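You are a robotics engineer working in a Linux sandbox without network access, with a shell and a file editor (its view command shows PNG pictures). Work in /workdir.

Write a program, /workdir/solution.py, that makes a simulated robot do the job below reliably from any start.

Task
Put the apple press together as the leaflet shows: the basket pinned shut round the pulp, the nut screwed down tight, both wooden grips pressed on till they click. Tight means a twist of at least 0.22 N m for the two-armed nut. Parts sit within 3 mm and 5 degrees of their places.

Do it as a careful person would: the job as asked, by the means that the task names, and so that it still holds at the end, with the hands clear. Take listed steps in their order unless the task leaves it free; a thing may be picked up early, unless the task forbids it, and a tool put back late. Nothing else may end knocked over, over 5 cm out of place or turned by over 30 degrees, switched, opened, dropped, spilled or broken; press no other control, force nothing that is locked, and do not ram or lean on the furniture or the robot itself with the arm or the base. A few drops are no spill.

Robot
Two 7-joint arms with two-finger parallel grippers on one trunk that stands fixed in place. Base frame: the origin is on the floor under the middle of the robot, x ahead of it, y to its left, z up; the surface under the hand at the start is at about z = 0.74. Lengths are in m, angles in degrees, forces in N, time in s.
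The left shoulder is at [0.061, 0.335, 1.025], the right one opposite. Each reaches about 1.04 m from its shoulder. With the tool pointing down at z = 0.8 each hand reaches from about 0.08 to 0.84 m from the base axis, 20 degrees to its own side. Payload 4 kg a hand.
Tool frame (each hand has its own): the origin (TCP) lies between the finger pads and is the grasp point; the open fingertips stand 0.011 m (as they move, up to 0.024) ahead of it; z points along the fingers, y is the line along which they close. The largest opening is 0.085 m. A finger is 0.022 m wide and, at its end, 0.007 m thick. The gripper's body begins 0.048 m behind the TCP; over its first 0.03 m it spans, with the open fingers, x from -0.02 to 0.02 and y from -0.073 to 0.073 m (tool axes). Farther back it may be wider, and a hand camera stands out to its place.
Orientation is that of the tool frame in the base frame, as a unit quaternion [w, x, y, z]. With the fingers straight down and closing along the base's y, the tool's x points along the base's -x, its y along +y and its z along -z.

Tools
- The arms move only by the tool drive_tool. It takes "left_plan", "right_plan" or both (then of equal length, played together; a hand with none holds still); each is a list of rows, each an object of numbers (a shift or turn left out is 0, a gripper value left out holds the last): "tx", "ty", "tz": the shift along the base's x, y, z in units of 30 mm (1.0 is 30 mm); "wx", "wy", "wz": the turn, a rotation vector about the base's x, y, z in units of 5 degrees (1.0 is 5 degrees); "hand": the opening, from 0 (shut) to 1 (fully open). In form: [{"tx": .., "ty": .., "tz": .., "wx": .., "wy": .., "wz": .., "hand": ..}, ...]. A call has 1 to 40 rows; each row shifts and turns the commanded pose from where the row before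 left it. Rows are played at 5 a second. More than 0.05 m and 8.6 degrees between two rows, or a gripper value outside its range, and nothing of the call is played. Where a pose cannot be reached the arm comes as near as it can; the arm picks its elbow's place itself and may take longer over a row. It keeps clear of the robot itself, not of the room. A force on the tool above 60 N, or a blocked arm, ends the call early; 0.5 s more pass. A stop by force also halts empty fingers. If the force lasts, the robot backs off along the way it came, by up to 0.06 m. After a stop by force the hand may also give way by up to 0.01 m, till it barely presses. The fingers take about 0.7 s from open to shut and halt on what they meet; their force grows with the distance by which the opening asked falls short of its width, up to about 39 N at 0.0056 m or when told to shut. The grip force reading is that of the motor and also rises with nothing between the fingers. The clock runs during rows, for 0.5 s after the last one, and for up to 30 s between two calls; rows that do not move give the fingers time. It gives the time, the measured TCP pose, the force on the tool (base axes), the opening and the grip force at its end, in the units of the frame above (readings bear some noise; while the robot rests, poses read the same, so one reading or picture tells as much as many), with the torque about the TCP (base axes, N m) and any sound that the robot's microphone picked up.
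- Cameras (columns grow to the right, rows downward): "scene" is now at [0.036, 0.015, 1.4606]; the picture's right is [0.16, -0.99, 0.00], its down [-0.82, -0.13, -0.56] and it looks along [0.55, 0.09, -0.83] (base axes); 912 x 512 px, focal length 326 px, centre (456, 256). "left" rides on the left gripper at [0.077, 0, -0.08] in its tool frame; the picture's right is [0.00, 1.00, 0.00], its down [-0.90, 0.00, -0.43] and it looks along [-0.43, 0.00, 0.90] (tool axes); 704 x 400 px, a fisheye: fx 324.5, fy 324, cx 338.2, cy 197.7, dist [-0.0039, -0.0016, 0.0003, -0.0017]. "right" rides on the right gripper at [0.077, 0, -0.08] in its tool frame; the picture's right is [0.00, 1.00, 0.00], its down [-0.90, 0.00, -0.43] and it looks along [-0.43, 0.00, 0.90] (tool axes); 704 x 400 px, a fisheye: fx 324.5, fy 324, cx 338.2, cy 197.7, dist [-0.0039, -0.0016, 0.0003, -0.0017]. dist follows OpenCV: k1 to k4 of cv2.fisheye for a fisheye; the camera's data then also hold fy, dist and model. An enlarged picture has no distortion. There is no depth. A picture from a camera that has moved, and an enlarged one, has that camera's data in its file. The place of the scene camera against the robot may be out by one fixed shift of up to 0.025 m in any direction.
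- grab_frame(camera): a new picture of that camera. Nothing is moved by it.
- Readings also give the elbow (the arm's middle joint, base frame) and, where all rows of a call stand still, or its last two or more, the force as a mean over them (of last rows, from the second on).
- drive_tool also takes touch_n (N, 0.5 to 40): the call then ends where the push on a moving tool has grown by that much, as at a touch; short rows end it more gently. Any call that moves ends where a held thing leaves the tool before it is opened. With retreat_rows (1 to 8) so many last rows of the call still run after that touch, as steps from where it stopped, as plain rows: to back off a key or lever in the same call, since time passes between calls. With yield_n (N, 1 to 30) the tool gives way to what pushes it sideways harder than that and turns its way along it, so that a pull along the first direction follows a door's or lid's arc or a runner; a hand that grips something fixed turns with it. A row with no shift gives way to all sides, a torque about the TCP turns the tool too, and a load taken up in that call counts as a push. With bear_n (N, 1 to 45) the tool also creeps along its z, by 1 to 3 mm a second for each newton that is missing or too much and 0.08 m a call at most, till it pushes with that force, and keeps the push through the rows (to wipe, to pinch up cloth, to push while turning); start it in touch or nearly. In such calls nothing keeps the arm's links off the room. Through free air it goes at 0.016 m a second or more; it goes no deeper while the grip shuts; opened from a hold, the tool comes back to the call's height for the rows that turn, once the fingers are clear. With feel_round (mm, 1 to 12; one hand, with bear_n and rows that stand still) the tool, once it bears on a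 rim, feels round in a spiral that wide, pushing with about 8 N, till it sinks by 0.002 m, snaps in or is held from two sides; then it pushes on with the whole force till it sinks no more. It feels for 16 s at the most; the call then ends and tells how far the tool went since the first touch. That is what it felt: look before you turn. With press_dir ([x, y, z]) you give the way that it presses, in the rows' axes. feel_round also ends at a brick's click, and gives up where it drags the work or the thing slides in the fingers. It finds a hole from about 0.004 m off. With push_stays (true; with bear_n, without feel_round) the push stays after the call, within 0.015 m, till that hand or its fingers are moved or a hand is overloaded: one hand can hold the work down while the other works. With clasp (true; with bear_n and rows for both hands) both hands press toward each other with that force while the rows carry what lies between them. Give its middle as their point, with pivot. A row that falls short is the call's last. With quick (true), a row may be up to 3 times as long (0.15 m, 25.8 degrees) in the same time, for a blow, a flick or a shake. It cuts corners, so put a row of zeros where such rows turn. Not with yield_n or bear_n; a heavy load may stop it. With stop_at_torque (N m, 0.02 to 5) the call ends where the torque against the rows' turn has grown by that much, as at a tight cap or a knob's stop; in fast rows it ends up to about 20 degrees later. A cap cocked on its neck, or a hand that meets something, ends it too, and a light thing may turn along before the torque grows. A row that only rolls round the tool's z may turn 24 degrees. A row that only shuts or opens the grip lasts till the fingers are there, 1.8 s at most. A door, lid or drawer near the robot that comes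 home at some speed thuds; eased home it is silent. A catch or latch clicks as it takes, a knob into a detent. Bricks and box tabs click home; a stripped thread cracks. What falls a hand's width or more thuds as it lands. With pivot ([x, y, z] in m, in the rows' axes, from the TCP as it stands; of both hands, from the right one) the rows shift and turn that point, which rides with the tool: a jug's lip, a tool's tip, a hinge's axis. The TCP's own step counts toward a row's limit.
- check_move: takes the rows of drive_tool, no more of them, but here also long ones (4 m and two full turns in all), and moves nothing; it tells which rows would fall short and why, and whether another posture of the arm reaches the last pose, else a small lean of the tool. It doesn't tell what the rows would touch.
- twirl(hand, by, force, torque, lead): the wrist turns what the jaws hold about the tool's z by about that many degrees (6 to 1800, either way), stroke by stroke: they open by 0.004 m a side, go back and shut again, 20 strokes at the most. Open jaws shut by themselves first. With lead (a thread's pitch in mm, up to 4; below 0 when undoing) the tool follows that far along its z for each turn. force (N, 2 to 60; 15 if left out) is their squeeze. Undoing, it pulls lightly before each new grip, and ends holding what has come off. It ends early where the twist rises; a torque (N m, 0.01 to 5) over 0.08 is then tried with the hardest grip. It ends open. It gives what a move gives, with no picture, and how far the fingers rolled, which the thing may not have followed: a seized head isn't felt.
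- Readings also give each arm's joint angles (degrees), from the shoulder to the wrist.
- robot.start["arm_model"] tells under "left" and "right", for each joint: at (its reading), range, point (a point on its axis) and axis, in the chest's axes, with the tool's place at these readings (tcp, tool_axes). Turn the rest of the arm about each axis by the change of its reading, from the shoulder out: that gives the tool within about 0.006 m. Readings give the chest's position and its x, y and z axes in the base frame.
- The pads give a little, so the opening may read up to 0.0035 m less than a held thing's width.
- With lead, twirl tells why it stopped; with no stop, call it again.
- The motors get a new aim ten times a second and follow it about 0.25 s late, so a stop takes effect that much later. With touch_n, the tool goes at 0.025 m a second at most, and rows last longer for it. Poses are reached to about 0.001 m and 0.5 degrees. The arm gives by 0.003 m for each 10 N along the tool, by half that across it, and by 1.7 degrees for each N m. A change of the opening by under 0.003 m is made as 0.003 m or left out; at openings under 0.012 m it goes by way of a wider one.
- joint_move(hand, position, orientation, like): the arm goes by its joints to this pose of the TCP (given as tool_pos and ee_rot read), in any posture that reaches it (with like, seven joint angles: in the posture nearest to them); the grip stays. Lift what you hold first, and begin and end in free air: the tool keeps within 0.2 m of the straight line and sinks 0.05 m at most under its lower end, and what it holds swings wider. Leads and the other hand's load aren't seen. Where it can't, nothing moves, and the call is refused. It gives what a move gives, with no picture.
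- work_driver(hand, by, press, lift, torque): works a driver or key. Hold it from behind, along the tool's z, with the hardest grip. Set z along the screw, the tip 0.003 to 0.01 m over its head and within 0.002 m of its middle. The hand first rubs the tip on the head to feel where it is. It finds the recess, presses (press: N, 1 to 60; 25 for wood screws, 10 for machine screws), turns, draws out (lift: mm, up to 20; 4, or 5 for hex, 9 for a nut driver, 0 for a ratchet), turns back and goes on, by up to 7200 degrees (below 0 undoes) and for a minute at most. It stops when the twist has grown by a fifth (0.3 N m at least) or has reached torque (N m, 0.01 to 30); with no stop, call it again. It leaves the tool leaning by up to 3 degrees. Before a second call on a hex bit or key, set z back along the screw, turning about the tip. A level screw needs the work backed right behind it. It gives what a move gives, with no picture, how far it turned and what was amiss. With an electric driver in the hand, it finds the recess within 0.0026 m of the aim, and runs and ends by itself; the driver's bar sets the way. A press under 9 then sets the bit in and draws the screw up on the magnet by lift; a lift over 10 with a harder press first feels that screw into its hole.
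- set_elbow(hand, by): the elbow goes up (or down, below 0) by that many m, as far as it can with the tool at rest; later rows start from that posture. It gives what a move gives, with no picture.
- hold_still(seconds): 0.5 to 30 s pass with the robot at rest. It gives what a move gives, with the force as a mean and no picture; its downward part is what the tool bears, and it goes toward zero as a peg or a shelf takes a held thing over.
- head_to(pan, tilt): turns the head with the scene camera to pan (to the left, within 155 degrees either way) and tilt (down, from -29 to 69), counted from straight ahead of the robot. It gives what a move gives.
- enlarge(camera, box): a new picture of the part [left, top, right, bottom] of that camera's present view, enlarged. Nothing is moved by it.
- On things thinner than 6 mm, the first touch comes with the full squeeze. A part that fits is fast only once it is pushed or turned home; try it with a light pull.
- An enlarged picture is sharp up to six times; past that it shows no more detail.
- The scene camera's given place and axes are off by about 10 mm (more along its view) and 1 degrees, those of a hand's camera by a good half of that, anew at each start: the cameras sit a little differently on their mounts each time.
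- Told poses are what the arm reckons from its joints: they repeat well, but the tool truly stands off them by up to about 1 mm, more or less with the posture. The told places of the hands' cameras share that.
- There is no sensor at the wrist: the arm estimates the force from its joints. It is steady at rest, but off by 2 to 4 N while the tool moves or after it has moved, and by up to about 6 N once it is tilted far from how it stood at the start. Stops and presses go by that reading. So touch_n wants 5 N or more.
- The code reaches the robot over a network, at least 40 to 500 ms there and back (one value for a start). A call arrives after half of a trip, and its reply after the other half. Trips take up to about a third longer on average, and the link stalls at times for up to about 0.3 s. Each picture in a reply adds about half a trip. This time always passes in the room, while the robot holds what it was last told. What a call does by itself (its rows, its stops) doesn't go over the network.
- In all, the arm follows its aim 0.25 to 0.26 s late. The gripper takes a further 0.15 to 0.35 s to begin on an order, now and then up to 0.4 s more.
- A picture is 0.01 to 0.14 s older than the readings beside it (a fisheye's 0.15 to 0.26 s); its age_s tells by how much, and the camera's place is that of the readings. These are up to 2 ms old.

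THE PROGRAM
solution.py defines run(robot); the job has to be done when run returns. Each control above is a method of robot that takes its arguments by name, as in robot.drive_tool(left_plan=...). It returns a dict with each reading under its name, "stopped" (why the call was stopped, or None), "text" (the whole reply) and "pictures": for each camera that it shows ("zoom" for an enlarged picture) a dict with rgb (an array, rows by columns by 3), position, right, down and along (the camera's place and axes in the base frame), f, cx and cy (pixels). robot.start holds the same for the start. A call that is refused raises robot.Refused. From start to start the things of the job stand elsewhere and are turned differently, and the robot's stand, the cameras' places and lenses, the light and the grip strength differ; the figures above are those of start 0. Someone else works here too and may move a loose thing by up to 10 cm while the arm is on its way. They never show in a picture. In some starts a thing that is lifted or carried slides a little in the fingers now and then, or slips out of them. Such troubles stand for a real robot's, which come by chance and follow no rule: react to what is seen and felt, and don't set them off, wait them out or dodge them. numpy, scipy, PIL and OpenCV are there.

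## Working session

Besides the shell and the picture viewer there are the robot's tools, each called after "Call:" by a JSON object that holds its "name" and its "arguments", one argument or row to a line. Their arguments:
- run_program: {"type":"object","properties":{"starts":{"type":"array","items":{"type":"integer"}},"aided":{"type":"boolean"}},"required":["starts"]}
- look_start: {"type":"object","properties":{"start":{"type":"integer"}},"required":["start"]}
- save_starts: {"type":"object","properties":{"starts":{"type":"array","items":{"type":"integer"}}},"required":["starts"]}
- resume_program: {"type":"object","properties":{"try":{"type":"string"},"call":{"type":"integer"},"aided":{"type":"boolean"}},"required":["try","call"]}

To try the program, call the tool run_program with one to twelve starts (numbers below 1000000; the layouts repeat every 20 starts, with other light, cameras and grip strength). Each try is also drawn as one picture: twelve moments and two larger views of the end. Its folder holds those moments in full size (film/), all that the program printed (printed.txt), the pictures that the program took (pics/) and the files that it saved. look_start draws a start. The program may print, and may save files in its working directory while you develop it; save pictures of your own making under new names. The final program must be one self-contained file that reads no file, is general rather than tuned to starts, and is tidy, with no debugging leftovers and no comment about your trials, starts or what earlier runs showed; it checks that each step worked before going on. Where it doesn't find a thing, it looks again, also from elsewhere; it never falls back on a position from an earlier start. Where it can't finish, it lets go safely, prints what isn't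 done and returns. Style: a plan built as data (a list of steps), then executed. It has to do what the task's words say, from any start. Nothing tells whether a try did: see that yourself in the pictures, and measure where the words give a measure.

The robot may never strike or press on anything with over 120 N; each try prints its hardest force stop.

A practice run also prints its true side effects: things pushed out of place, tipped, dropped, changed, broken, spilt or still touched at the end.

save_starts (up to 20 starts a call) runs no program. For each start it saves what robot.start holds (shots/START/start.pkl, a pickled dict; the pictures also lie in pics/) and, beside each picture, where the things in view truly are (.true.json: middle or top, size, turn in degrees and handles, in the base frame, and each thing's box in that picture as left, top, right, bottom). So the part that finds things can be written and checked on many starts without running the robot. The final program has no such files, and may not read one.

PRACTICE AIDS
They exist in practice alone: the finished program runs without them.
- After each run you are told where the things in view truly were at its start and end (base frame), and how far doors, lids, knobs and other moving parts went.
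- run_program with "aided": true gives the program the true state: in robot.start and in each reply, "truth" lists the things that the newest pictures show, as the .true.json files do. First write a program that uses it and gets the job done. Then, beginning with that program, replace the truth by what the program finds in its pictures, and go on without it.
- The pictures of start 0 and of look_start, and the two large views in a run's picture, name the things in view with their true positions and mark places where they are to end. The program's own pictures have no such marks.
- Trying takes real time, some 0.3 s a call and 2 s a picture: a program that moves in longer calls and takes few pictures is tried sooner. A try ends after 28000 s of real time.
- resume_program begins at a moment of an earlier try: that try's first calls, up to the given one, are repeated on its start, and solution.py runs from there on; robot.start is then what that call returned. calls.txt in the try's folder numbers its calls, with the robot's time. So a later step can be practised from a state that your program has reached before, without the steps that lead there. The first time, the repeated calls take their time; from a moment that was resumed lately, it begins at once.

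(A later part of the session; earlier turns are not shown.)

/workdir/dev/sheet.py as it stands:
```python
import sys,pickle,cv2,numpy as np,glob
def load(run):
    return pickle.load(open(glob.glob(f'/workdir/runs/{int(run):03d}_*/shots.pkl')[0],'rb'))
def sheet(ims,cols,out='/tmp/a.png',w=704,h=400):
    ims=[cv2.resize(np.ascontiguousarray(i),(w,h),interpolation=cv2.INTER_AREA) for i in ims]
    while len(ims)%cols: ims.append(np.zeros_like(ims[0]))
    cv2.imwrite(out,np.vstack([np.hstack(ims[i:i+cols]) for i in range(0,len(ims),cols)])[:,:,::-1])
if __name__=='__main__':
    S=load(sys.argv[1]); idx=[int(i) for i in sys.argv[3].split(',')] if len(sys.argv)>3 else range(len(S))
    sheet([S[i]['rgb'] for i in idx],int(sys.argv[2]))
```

```bash
cd /workdir/dev; cat p4_job.py
```

```text
# ---------------------------------------------------------------------------------------- parts

def upright(*yaws, height=0):
    return [pose((0, 0, TABLE + height * MM), yaw * Z) for yaw in yaws or (0,)]


def lying(radius, middle):
    return [pose((0, 0, TABLE + radius * MM), yaw * Z) @ pose(turn=90 * Y) @ pose(-middle * MM * Z)
            for yaw in range(0, 360, 15)]


def pinch(at, depth, width, yaw, pitch=0):
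    """The tool's pose in a part's frame, with the fingertips so deep (mm) below the point at (mm)."""
    reach = fingertip(width) - depth * MM / 2 / np.cos(np.radians(pitch))
    return pose((np.array(at) - depth / 2 * Z) * MM) @ pointing(yaw, pitch) @ pose(-reach * Z)


@dataclass
class Kind:
    """What parts of one sort have in common.

    margin: half the width of its slimmest telling feature. rests: the poses it takes on the table.
    width: its size between the fingers. grasps: tool poses in its frame. turns: yaws that serve as well on the press.
    """
    shape: Shape
    margin: float
    rests: list
    width: float = 0
    grasps: list = ()
    turns: tuple = (0,)


ROUND = tuple(range(0, 360, 15))


def half_kind(shape):
    return Kind(shape, 4 * MM, upright(*range(0, 360, 6)), 9 * MM,
                [pinch((60.2, 0, 85), 17, 8 * MM, yaw, 25) for yaw in (-90, 90)])


def round_kind(shape, margin, rests, width, top, depth, pitch=0, yaws=ROUND):
    return Kind(shape, margin * MM, rests, width * MM,
                [pinch((0, 0, top), depth, width * MM, yaw, pitch) for yaw in yaws], ROUND)


PIN_KIND = round_kind(PIN, 2.5, upright(height=4), 15, 54, 19)
SPACER_KIND = round_kind(SPACER, 3, upright(), 50, 15, 13.5)
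GRIP_KIND = round_kind(GRIP, 3, upright(), 24, 42, 30)
HOLDER_KIND = Kind(HOLDER, 4 * MM, upright(*range(0, 90, 10)))
KINDS = {
    "pan": Kind(PAN, 6 * MM, upright(*range(0, 360, 6))),
    "leaflet": Kind(LEAFLET, 10 * MM, upright(*range(-40, 41, 4))),
    "black-eyed half": half_kind(BLACK_HALF),
    "red-eyed half": half_kind(RED_HALF),
    "disc": round_kind(DISC, 5, upright(), 40, 32, 13, pitch=25),
    "first holder": HOLDER_KIND, "second holder": HOLDER_KIND,
    "first pin": PIN_KIND, "second pin": PIN_KIND,
    "nut": round_kind(NUT, 3, upright(*range(0, 180, 6)), 31, 24, 20, yaws=(0, 180)),
    "first spacer": SPACER_KIND, "second spacer": SPACER_KIND,
    "washer": round_kind(WASHER, 2.5, upright(), 38, 8, 7),
    "first grip": GRIP_KIND, "second grip": GRIP_KIND,
}


@dataclass(eq=False)
class Part:
    """frame is where it was last seen, known tells whether that still holds.

    Once it is on the press it rides on the pan, at the pose fitted in the pan's frame.
    """
    name: str
    kind: Kind
    frame: np.ndarray = None
    known: bool = False
    fitted: np.ndarray = None


# ---------------------------------------------------------------------------------------- bench

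OVERLOOKS = [(0.5, 0.1), (0.5, 0.4), (0.48, -0.18), (0.66, 0.1), (0.35, 0.25), (0.35, -0.05),
             (0.62, -0.32), (0.62, 0.5), (0.36, 0.52), (0.38, -0.38)]
PARKED = {"left": pose((0.36, 0.5, 1.1)) @ pointing(200), "right": pose((0.36, -0.42, 1.1)) @ pointing(165)}
ON_TABLE = (10, 10, 0.3, 0, 0, 10)


def camera_over(point, height, yaw, pitch):
    """The tool's pose that has its camera straight over a point, at a height."""
    tool = pointing(yaw, pitch)
    return pose(np.array([point[0], point[1], height]) - (tool @ CAMERA)[:3, 3]) @ tool


class Bench:
    """The robot's two hands and what it knows of the things on the table."""

    def __init__(self, robot):
        readings = dict(robot.start)
        self.hands = {side: Hand(robot, side, readings) for side in SHOULDERS}
        self.parts = {name: Part(name, kind) for name, kind in KINDS.items()}
        self.pan = self.parts["pan"]

    def scenery(self, *left_out):
        return [(part.kind.shape, part.frame) for part in self.parts.values() if part.known and part not in left_out]

    def room(self, hand, *left_out):
        """Gives a function that tells how much room the hand and its load have at some poses, up to 0.03 m."""
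        things = self.scenery(hand.load, *left_out)
        tree = cKDTree(np.concatenate([carry(frame, shape.cloud) for shape, frame in things] + [-Z[None]]))

        def room_at(tools, opening):
            body = hand_shape(round(opening / MM)).cloud
            if hand.load:
                body = np.concatenate([body, carry(hand.hold, hand.load.kind.shape.cloud)])
            return min(0.03, *(tree.query(carry(tool, body), distance_upper_bound=0.03)[0].min() for tool in tools))
        return room_at

    def travel(self, hand, goal):
        """Goes to a pose in free air: up as far as needed, across, and down."""
        room_at, start = self.room(hand), hand.tool
        wanted = min(0.02, room_at([start], hand.opening), room_at([goal], hand.opening)) - MM
        lowest = max(start[2, 3], goal[2, 3])
        legs = [start, goal]
        for height in np.arange(lowest, 1.2, 0.02):
            if room_at(hand.path(*legs, 0.02), hand.opening) >= wanted:
                break
            legs = [raised(end, height - end[2, 3]) for end in (start, goal)]
        for leg in (*legs, goal):
            if not np.allclose(leg, hand.tool, atol=0.01) or leg is goal and apart(leg, hand.tool) > 2 * MM:
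                if not hand.move(leg):
                    raise Trouble(f"the {hand.side} arm was stopped on its way")

    def take_hand(self, side):
        """Gives a hand, with the other one out of its way."""
        for other in self.hands.values():
            if other.side != side:
                self.travel(other, PARKED[other.side])
        return self.hands[side]

    def side_for(self, point):
        return "left" if point[1] > 0.08 else "right"

    # Finding things

    def fit(self, view, part, start, spread, **options):
        return refine([view], part.kind.shape, start, spread, blockers=self.scenery(part), **options)

    def is_taken(self, part, frame):
        """Whether a part at this pose would lie in another thing that is known."""
        points = carry(frame, part.kind.shape.cloud)[:, :2]
        return any(np.mean(cKDTree(carry(place, shape.cloud)[:, :2]).query(points)[0] < 7 * MM) > 0.3
                   for shape, place in self.scenery(part) if (part.kind.shape, shape) != (PIN, HOLDER))

    def spot(self, hand, view, part, around, reach, rests):
        """Searches a picture round a point of the table, and confirms the best places in enlarged ones."""
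        kind, shape = part.kind, part.kind.shape
        shifts = grid(1.3 * kind.margin, reach * X, reach * Y)
        frames = [pose((around[0], around[1], 0)) @ rest for rest in rests]
        for score, frame in search(view, shape, frames, shifts, kind.margin)[:5]:
            note('cand', part.name, round(score, 2), frame[:2, 3] * 1000, self.is_taken(part, frame)) if score > 0.2 else 0
            if score < 0.22 or self.is_taken(part, frame):
                continue
            if self.confirm(hand, part, frame):
                return True
        return False

    def confirm(self, hand, part, start):
        kind = part.kind
        view = hand.look(carry(start, kind.shape.middle), 1.2 * kind.shape.radius + 0.012)
        _, frame = search(view, kind.shape, [start], grid(kind.margin / 2, 0.012 * X, 0.012 * Y), kind.margin)[0]
        fit = self.fit(view, part, frame, (10, 10, 0.3 if hand.calibrated else 12, 0, 0, 10), reach=max(kind.margin, 3 * MM))
        score = contrast(view, kind.shape, fit.frame, np.zeros((1, 3)), 0.7 * kind.margin)[0]
        note("confirm", part.name, round(score, 2), round(fit.quality, 2))
        if score < 0.2 or fit.quality < 0.45:
            return False
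        part.frame, part.known = fit.frame, True
        return True

    def find(self, parts, spots):
        """Looks down on one spot of the table after another until all these parts are known."""
        for spot in spots:
            hand = self.take_hand(self.side_for(spot))
            yaw = bearing(np.append(spot, 0) - SHOULDERS[hand.side]) + 180
            self.travel(hand, camera_over(spot, 1.18, yaw, 14))
            view = hand.look(np.append(spot, TABLE), 0.3)
            for part in parts:
                if not part.known:
                    self.spot(hand, view, part, spot, 0.2, part.kind.rests)
            if all(part.known for part in parts):
                return
        raise NotDone("not found: " + ", ".join(part.name for part in parts if not part.known))

    def find_again(self, part):
        last = part.frame[:2, 3]
        part.known = False
        self.find([part], [last] + sorted(OVERLOOKS, key=lambda spot: np.linalg.norm(spot - last))[:2])

    def move_pan(self, frame):
        self.pan.frame = frame
        for part in self.parts.values():
            if part.fitted is not None:
                part.frame = frame @ part.fitted

    def see_pan(self, hand):
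        view = hand.look(carry(self.pan.frame, 0.08 * Z), 0.13)
        fit = self.fit(view, self.pan, self.pan.frame, (4, 4, 0, 0, 0, 2))
        if fit.quality < 0.3:
            raise Trouble("the pan isn't where it was")
        self.move_pan(fit.frame)
        return view

    # Handling things

    def strain(self, hand, tool):
        return (hand.wrist(tool) / 110) ** 6 + (hand.wrist(tool) / 300) ** 2

    def best_pose(self, hand, tools, opening, *left_out):
        """Of some poses of the tool, the index and cost of the one with most room and an easy wrist."""
        room_at = self.room(hand, *left_out)
        costs = [self.strain(hand, tool) + max(0.015 - room_at([tool], opening), 0) ** 2 * 2e4 for tool in tools]
        return int(np.argmin(costs)), min(costs)

    def pick(self, side, part, seat):
        kind = part.kind
        opening = min(kind.width + 0.02, WIDEST)
        for _ in range(4):
            if not part.known:
                self.find_again(part)
            hand = self.take_hand(side)
            grasps = [grasp for grasp in kind.grasps
                      if min(self.strain(hand, seat @ pose(turn=yaw * Z) @ grasp) for yaw in kind.turns) < 3]
            grasp = grasps[self.best_pose(hand, [part.frame @ grasp for grasp in grasps], opening, part)[0]]
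            hand.spread(opening)
            before = part.frame
            self.travel(hand, raised(part.frame @ grasp, 0.07))
            part.known = self.confirm(hand, part, before)
            if part.known and apart(before, part.frame) < 0.015:
                break
        else:
            raise Trouble(f"the {part.name} doesn't stay put")
        goal = part.frame @ grasp
        hand.move(raised(goal, 0.05))
        if hand.feel(goal, 5 * MM) > 3 * MM:
            hand.move(raised(hand.tool, 0.07))
            raise Trouble(f"the fingers met something on their way to the {part.name}")
        hand.spread(0)
        if abs(hand.opening - kind.width) > 4 * MM:
            hand.spread(opening)
            hand.move(raised(hand.tool, 0.07))
            part.known = False
            raise Trouble(f"the fingers missed the {part.name}")
        hand.load, hand.hold = part, inverse(grasp)
        hand.move(raised(hand.tool, 0.04), 0.01)
        self.see_load(hand)
        return hand

    def see_load(self, hand):
        """Measures how the part lies in the fingers; it may have slid down."""
        part, shape = hand.load, hand.load.kind.shape
        view = hand.look(carry(part.frame, shape.middle), 1.15 * shape.radius + 0.005)
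        fits = [self.fit(view, part, raised(part.frame, -drop * MM), (1.5, 0.5, 3, 1, 2, 1.5), axes=hand.tool, reach=3 * MM)
                for drop in (0, 5, 10)]
        best = max(fits, key=lambda fit: fit.quality)
        if best.quality > 0.3:
            part.frame, hand.hold = best.frame, inverse(hand.tool) @ best.frame
        note("hold", part.name, np.array([f.quality for f in fits]), 'hold', (inverse(hand.hold)[:3, 3] * 1000).round(1))
        return view

    def carry_to(self, hand, seat, height):
        """Brings the load to so high over its seat (a pose on the pan), looking at the pan on the way.

        Gives the seat, turned as suits the hand.
        """
        part = hand.load
        seats = [seat @ pose(turn=yaw * Z) for yaw in part.kind.turns]
        tools = [self.pan.frame @ seat @ inverse(hand.hold) for seat in seats]
        room_at = self.room(hand)
        hand.load = None
        best = self.best_pose(hand, tools, hand.opening, part)[0]
        hand.load = part
        self.travel(hand, raised(tools[best], height))
        self.see_pan(hand)
        self.see_load(hand)
        return seats[best]

    def lower(self, hand, seat, nudges=((0, 0),), slack=2.5 * MM):
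        """Lowers the load onto its seat; where it lands high, it is tried again a little aside."""
        part = hand.load
        for x, y in nudges:
            goal = self.pan.frame @ seat @ at(x, y, 0) @ inverse(hand.hold)
            hand.move(raised(goal, hand.tool[2, 3] - goal[2, 3]))
            hand.feel(raised(goal, -4 * MM))
            note("rest", part.name, (x, y), (hand.tool[:3, 3] - goal[:3, 3]) * 1000)
            self.see_load(hand)
            high = part.frame[2, 3] - (self.pan.frame @ seat)[2, 3]
            if high < slack:
                return True
            hand.move(raised(hand.tool, 8 * MM))
            self.see_pan(hand)
            self.see_load(hand)
        return False

    def let_go(self, hand):
        part = hand.load
        hand.spread(part.kind.width + 0.012)
        hand.move(raised(hand.tool, 0.075), 0.02)

    def sits(self, hand, part, seat, yaw=None):
        """Looks whether a part sits on its seat, and if so, books it as a part of the press."""
        yaw = lean_and_yaw(hand.tool)[1] if yaw is None else yaw
        self.travel(hand, camera_over(self.pan.frame[:3, 3], 1.11, yaw, 20))
        part.frame, part.known = self.pan.frame @ seat, True
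        view = self.see_pan(hand)
        fit = self.fit(view, part, self.pan.frame @ seat, (3, 3, 2, 2, 2, 3))
        error = inverse(self.pan.frame @ seat) @ fit.frame
        note("sits", part.name, round(fit.quality, 2), error[:3, 3] * 1000, tilt(error), bearing(error[:3, 0]))
        part.frame, part.fitted = fit.frame, inverse(self.pan.frame) @ fit.frame
        return True


# ---------------------------------------------------------------------------------------- steps

def survey(bench):
    bench.find([bench.pan], OVERLOOKS)


def calibrate(bench, side):
    """Learns how a hand's camera sits on its mount, from views of the pan from several sides."""
    hand, pan = bench.take_hand(side), bench.pan
    middle = bearing(pan.frame[:3, 3] - SHOULDERS[side]) + 180
    views = []
    for turn, pitch, height, aside in ((-110, 25, 1.1, 0), (-40, 0, 1.09, 0.07), (40, 25, 1.14, 0), (110, 0, 1.09, 0.07)):
        bench.travel(hand, camera_over(pan.frame[:3, 3] - aside * toward(middle + turn), height, middle + turn, pitch))
        views.append(hand.look(carry(pan.frame, 0.08 * Z), 0.13))
    start = raised(pan.frame, TABLE - pan.frame[2, 3])
    fit = refine(views, PAN, start, (10, 10, 0.3, 0, 0, 3), reach=12 * MM, mount_spread=(6, 6, 12, 1, 1, 1))
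    note("mount", side, round(fit.quality, 2), fit.change[:3, 3] * 1000, Rotation.from_matrix(fit.change[:3, :3]).as_rotvec(degrees=True))
    pan.frame, hand.mount, hand.calibrated = fit.frame, hand.mount @ fit.change, True


def find_parts(bench):
    bench.find([bench.parts["leaflet"]], OVERLOOKS[3:] + OVERLOOKS[:3])
    bench.find([part for part in bench.parts.values() if not part.known], OVERLOOKS[1:] + OVERLOOKS[:1])


def set_on(bench, side, name, seat, height):
    part = bench.parts[name]
    hand = bench.pick(side, part, bench.pan.frame @ seat)
    seat = bench.carry_to(hand, seat, height)
    bench.lower(hand, seat, ((0, 0), (0.7, 0), (-0.7, 0), (1.5, 0), (-1.5, 0), (0.5, 1), (0.5, -1)))
    bench.let_go(hand)
    bench.sits(hand, part, seat)


def screw_down(bench):
    hand, nut = bench.take_hand("right"), bench.parts["nut"]
    yaw = bearing(nut.frame[:3, 3] - SHOULDERS["right"]) + 180
    goal = pose(nut.frame[:3, 3]) @ pinch((0, 0, 24), 5, NUT_KIND.width, yaw)
    hand.spread(0.045)
    bench.travel(hand, raised(goal, 0.04))
    hand.feel(goal)
    for _ in range(6):
        reply = hand.call("twirl", hand="right", by=1800, force=20, torque=0.33, lead=2)
        if "rose to the torque" in reply["text"]:
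            break
    hand.move(raised(hand.tool, 0.075), 0.02)
    hand.spread(0.06)
    bench.travel(hand, camera_over(nut.frame[:3, 3], 1.11, yaw, 20))
    view = bench.see_pan(hand)
    frames = [bench.pan.frame @ at(0, 0, 160, yaw) for yaw in range(0, 180, 5)]
    _, frame = search(view, NUT, frames, np.zeros((1, 3)), 3 * MM)[0]
    fit = bench.fit(view, nut, frame, (1, 1, 3, 0, 0, 5))
    nut.frame, nut.fitted = fit.frame, inverse(bench.pan.frame) @ fit.frame


def press_grip(bench, name, end):
    part = bench.parts[name]
    seat = bench.parts["nut"].fitted @ at(53 * end, 0, 20)
    hand = bench.pick("right", part, bench.pan.frame @ seat)
    seat = bench.carry_to(hand, seat, 0.04)
    bench.lower(hand, seat, ((0, 0), (0, 0), (0, 0)), 7 * MM)
    reply = hand.drive([{"tx": 0.0}] * 8, bear_n=19)
    bench.let_go(hand)
    bench.sits(hand, part, seat)


def at(x, y, z, yaw=0):
    return pose(np.array([x, y, z]) * MM, yaw * Z)


NUT_KIND = KINDS["nut"]
PLAN = [
    ("find the pan", survey, ()),
    ("calibrate right", calibrate, ("right",)),
    ("calibrate left", calibrate, ("left",)),
    ("find the parts", find_parts, ()),
    ("black half", set_on, ("left", "black-eyed half", at(-1, 0, 30, 180), 0.08)),
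    ("red half", set_on, ("left", "red-eyed half", at(1, 0, 30), 0.105)),
    ("pin", set_on, ("left", "first pin", at(0.5, 80, 71), 0.05)),
    ("pin", set_on, ("left", "second pin", at(0.5, -80, 71), 0.05)),
    ("disc", set_on, ("right", "disc", at(0, 0, 90), 0.11)),
    ("spacer", set_on, ("right", "first spacer", at(0, 0, 122), 0.08)),
    ("spacer", set_on, ("right", "second spacer", at(0, 0, 137), 0.065)),
    ("washer", set_on, ("right", "washer", at(0, 0, 152), 0.05)),
    ("nut", set_on, ("right", "nut", at(0, 0, 172), 0.03)),
    ("screw", screw_down, ()),
    ("grip", press_grip, ("first grip", 1)),
    ("grip", press_grip, ("second grip", -1)),
]


def run(robot):
    bench = Bench(robot)
    for title, action, arguments in PLAN:
        for attempt in range(4):
            note("STEP", title, attempt)
            try:
                action(bench, *arguments)
                break
            except Trouble as trouble:
                note("TROUBLE", trouble)
            except NotDone as trouble:
                note("NOTDONE", trouble)
                if "half" in str(trouble) or "find" in title:
                    return
                break
    for side in SHOULDERS:
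        bench.take_hand(side)
```

```bash
cd /workdir/dev; cat dbg.py rp.py lg.sh build.sh
```

```text
# ===== development wrapper =====
import pickle as _pk, time as _tm, traceback as _tb, os as _os
np.set_printoptions(precision=2, suppress=True, linewidth=220)
_ST = {"t": 0.0, "truth": None, "n": 0, "rec": [], "log": "log.txt", "pics": 0}
def note(*a):
    with open(_ST["log"], "a") as f: print("%6.1f" % _ST["t"], *a, file=f)
def _truth_frame(t):
    n=t['name']; c=np.array([*t['centre'][:2],t['foot_top_z'][0]]); y=t['yaw']
    if 'pan' in n: return 'PAN',pose(c+.0131*toward(y+90),Z*(y-90))
    if 'half' in n: return ('BLACK_HALF' if 'black' in n else 'RED_HALF'),pose(c-.028*toward(y+90),Z*(y+90))
    for k,s in (('holder','HOLDER'),('brass','PIN'),('disc','DISC'),('spacer','SPACER'),('washer','WASHER'),('nut','NUT'),('grip','GRIP'),('leaflet','LEAFLET')):
        if k in n: return s,pose(c,Z*(y+90*(s=='LEAFLET')))
    return None,None
class _Spy:
    def __init__(s, robot): s._r = robot; s.start = robot.start; s.Refused = getattr(robot, "Refused", RuntimeError)
    def __getattr__(s, name):
        def f(**k):
            r = getattr(s._r, name)(**k); _ST["n"] += 1; _ST["t"] = r.get("time_s", _ST["t"])
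            if r.get("truth"): _ST["truth"] = r["truth"]
            q = dict(r); q["pictures"] = {c: {**p, "rgb": cv2.imencode(".png", p["rgb"], [cv2.IMWRITE_PNG_COMPRESSION, 1])[1]} for c, p in (r.get("pictures") or {}).items()}
            _ST["rec"].append((name, k, q))
            h = k.get("hand") or k.get("camera") or ("left" if "left_plan" in k else "right")
            extra = [l[:150] for l in r["text"].split("\n") if l and not l.startswith(("left_", "right_", "chest", "head", "time_s", "left joints", "right joints"))]
            if name == "enlarge": return r
            if h + "_tool_pos" not in r: note("#%d" % _ST["n"], name, extra); return r
            w, x, y, z = r[h + "_ee_rot"]; T = pose(r[h + "_tool_pos"], Rotation.from_quat([x, y, z, w]).as_rotvec(degrees=True)); l, yw = lean_and_yaw(T)
            o = {a: b for a, b in k.items() if not a.endswith("_plan") and a != "hand"}
            note("    #%d" % _ST["n"], name[:5], h[0], np.round(T[:3, 3] * 1000, 1), "yaw %.1f lean %.1f" % (yw, np.linalg.norm(l)), "F", r[h + "_ft_force"], "w", r[h + "_grip_width"], "j7", r[h + "_joint angles"][6], o or "", extra or "")
            return r
        return f
_refine = refine
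def refine(views, shape, start, *a, **k):
    t0 = _tm.time(); fit = _refine(views, shape, start, *a, **k)
    nm = [n for n, s in globals().items() if s is shape and n.isupper()]; nm = nm[0] if nm else "?"; out = ""
    c = [(t, _truth_frame(t)[1]) for t in _ST["truth"] or [] if _truth_frame(t)[0] == nm]
    if c:
        t, T = min(c, key=lambda x: np.linalg.norm(x[1][:3, 3] - fit.frame[:3, 3]))
        out = "| true-err %s yaw %.1f truetilt %s" % (np.round((fit.frame[:3, 3] - T[:3, 3]) * 1000, 1), wrap(bearing(fit.frame[:3, 0]) - bearing(T[:3, 0])), t["tilt"])
    note("  fit #%d" % _ST["n"], nm, "q %.2f" % fit.quality, np.round(fit.frame[:3, 3] * 1000, 1), "yaw %.1f tilt %.1f" % (bearing(fit.frame[:3, 0]), tilt(fit.frame)), "d", np.round((fit.frame[:3, 3] - start[:3, 3]) * 1000, 1), out)
    if "hook" in _ST: _ST["hook"](views, shape, start, fit, a, k)
    return fit
_run = run
def run(robot):
    try: _run(_Spy(robot))
    except Exception: note(_tb.format_exc()); print(_tb.format_exc())
    finally:
        if "hook" not in _ST: _pk.dump((dict(robot.start), _ST["rec"]), open("rec.pkl", "wb"))
# offline helpers on a recorded run
import glob,pickle,sys,os,time
src=''.join(open('/workdir/dev/'+f).read() for f in ('p1_shapes.py','p2_vision.py','p3_motion.py','p4_job.py','dbg.py'))
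exec(src)
from sheet import sheet
_ST['log']='/tmp/replay.txt'
def rec(run):
    d=glob.glob(f'/workdir/runs/{int(run):03d}_*')[0]; return pickle.load(open(d+'/rec.pkl','rb'))
def dec(r):
    r=dict(r); r['pictures']={c:{**p,'rgb':cv2.imdecode(p['rgb'],1)} for c,p in r['pictures'].items()}; return r
def overlay(v,items,up=1,blockers=()):
    im=cv2.resize(v.lens['rgb'],None,fx=up,fy=up,interpolation=cv2.INTER_CUBIC)
    im=(255*(im/255.)**.75).astype(np.uint8)
    for s,T,*col in items:
        e=visible_edges(v,s,T,3000,[v.fingers,*blockers] if v.fingers else [])
        for (x,y),r in zip(v.project(carry(T,e.points)),e.rim): cv2.circle(im,(int((x+.5)*up),int((y+.5)*up)),1,col[0] if col else (0,255,255) if r else (255,255,0),-1)
    return im
class Stop(BaseException): pass
class Fake:
    Refused=RuntimeError
    def __init__(s,run,until=10**9): s.start,s.rec=rec(run); s.i=0; s.until=until
    def __getattr__(s,name):
        def f(**k):
            if s.i>=min(len(s.rec),s.until): raise Stop('end')
            n,kk,r=s.rec[s.i]; s.i+=1
            if n!=name: raise Stop(f'diverged at {s.i}: {n} vs {name}')
            return dec(r)
        return f
def replay(run_no,until=10**9):
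    F=[]; open(_ST['log'],'w'); _ST.update(n=0,rec=[],hook=lambda views,shape,start,fit,a,k:F.append(dict(n=_ST['n'],views=views,shape=shape,start=start,fit=fit,a=a,k=k,truth=_ST['truth'])))
    try: run(Fake(run_no,until))
    except Stop as e: print(e)
    return F
def show(F,ns,cols=3,w=640):
    ims=[]
    for n in ns:
        L=[f for f in F if f['n']==n]; by={}
        for f in L:
            if id(f['shape']) not in by or f['fit'].quality>by[id(f['shape'])]['fit'].quality: by[id(f['shape'])]=f
        v=L[0]['views'][-1]; im=overlay(v,[])
        for f in by.values():
            e=visible_edges(v,f['shape'],f['fit'].frame,3000,[v.fingers,*f['k'].get('blockers',())])
            for (x,y),r in zip(v.project(carry(f['fit'].frame,e.points)),e.rim): cv2.circle(im,(int(x+.5),int(y+.5)),1,(0,255,255) if r else (255,255,0),-1)
        cv2.putText(im,str(n),(10,30),0,1,(255,255,255),2); ims.append(im)
    if os.path.exists('/tmp/a.png'): os.remove('/tmp/a.png')
    sheet(ims,cols,w=w,h=w)
# lg.sh RUN [width]: log without plain moves
grep -v "^ *[0-9.]*     #[0-9]* drive.*j7 [-0-9.]*  *$" /workdir/runs/$(printf %03d $1)_*/log.txt | sed 's/np.float32//g; s/the force on the tool changed by as much as was asked.*/TOUCH/; s/stopped in row//; s/true-err/E/; s/truetilt/tt/' | cut -c1-${2:-200}
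cd /workdir/dev; cat p1_shapes.py p2_vision.py p3_motion.py p4_job.py "$@" dbg.py > ../solution.py; python -c "exec(open('../solution.py').read()); print('ok', CAMERA)"
```

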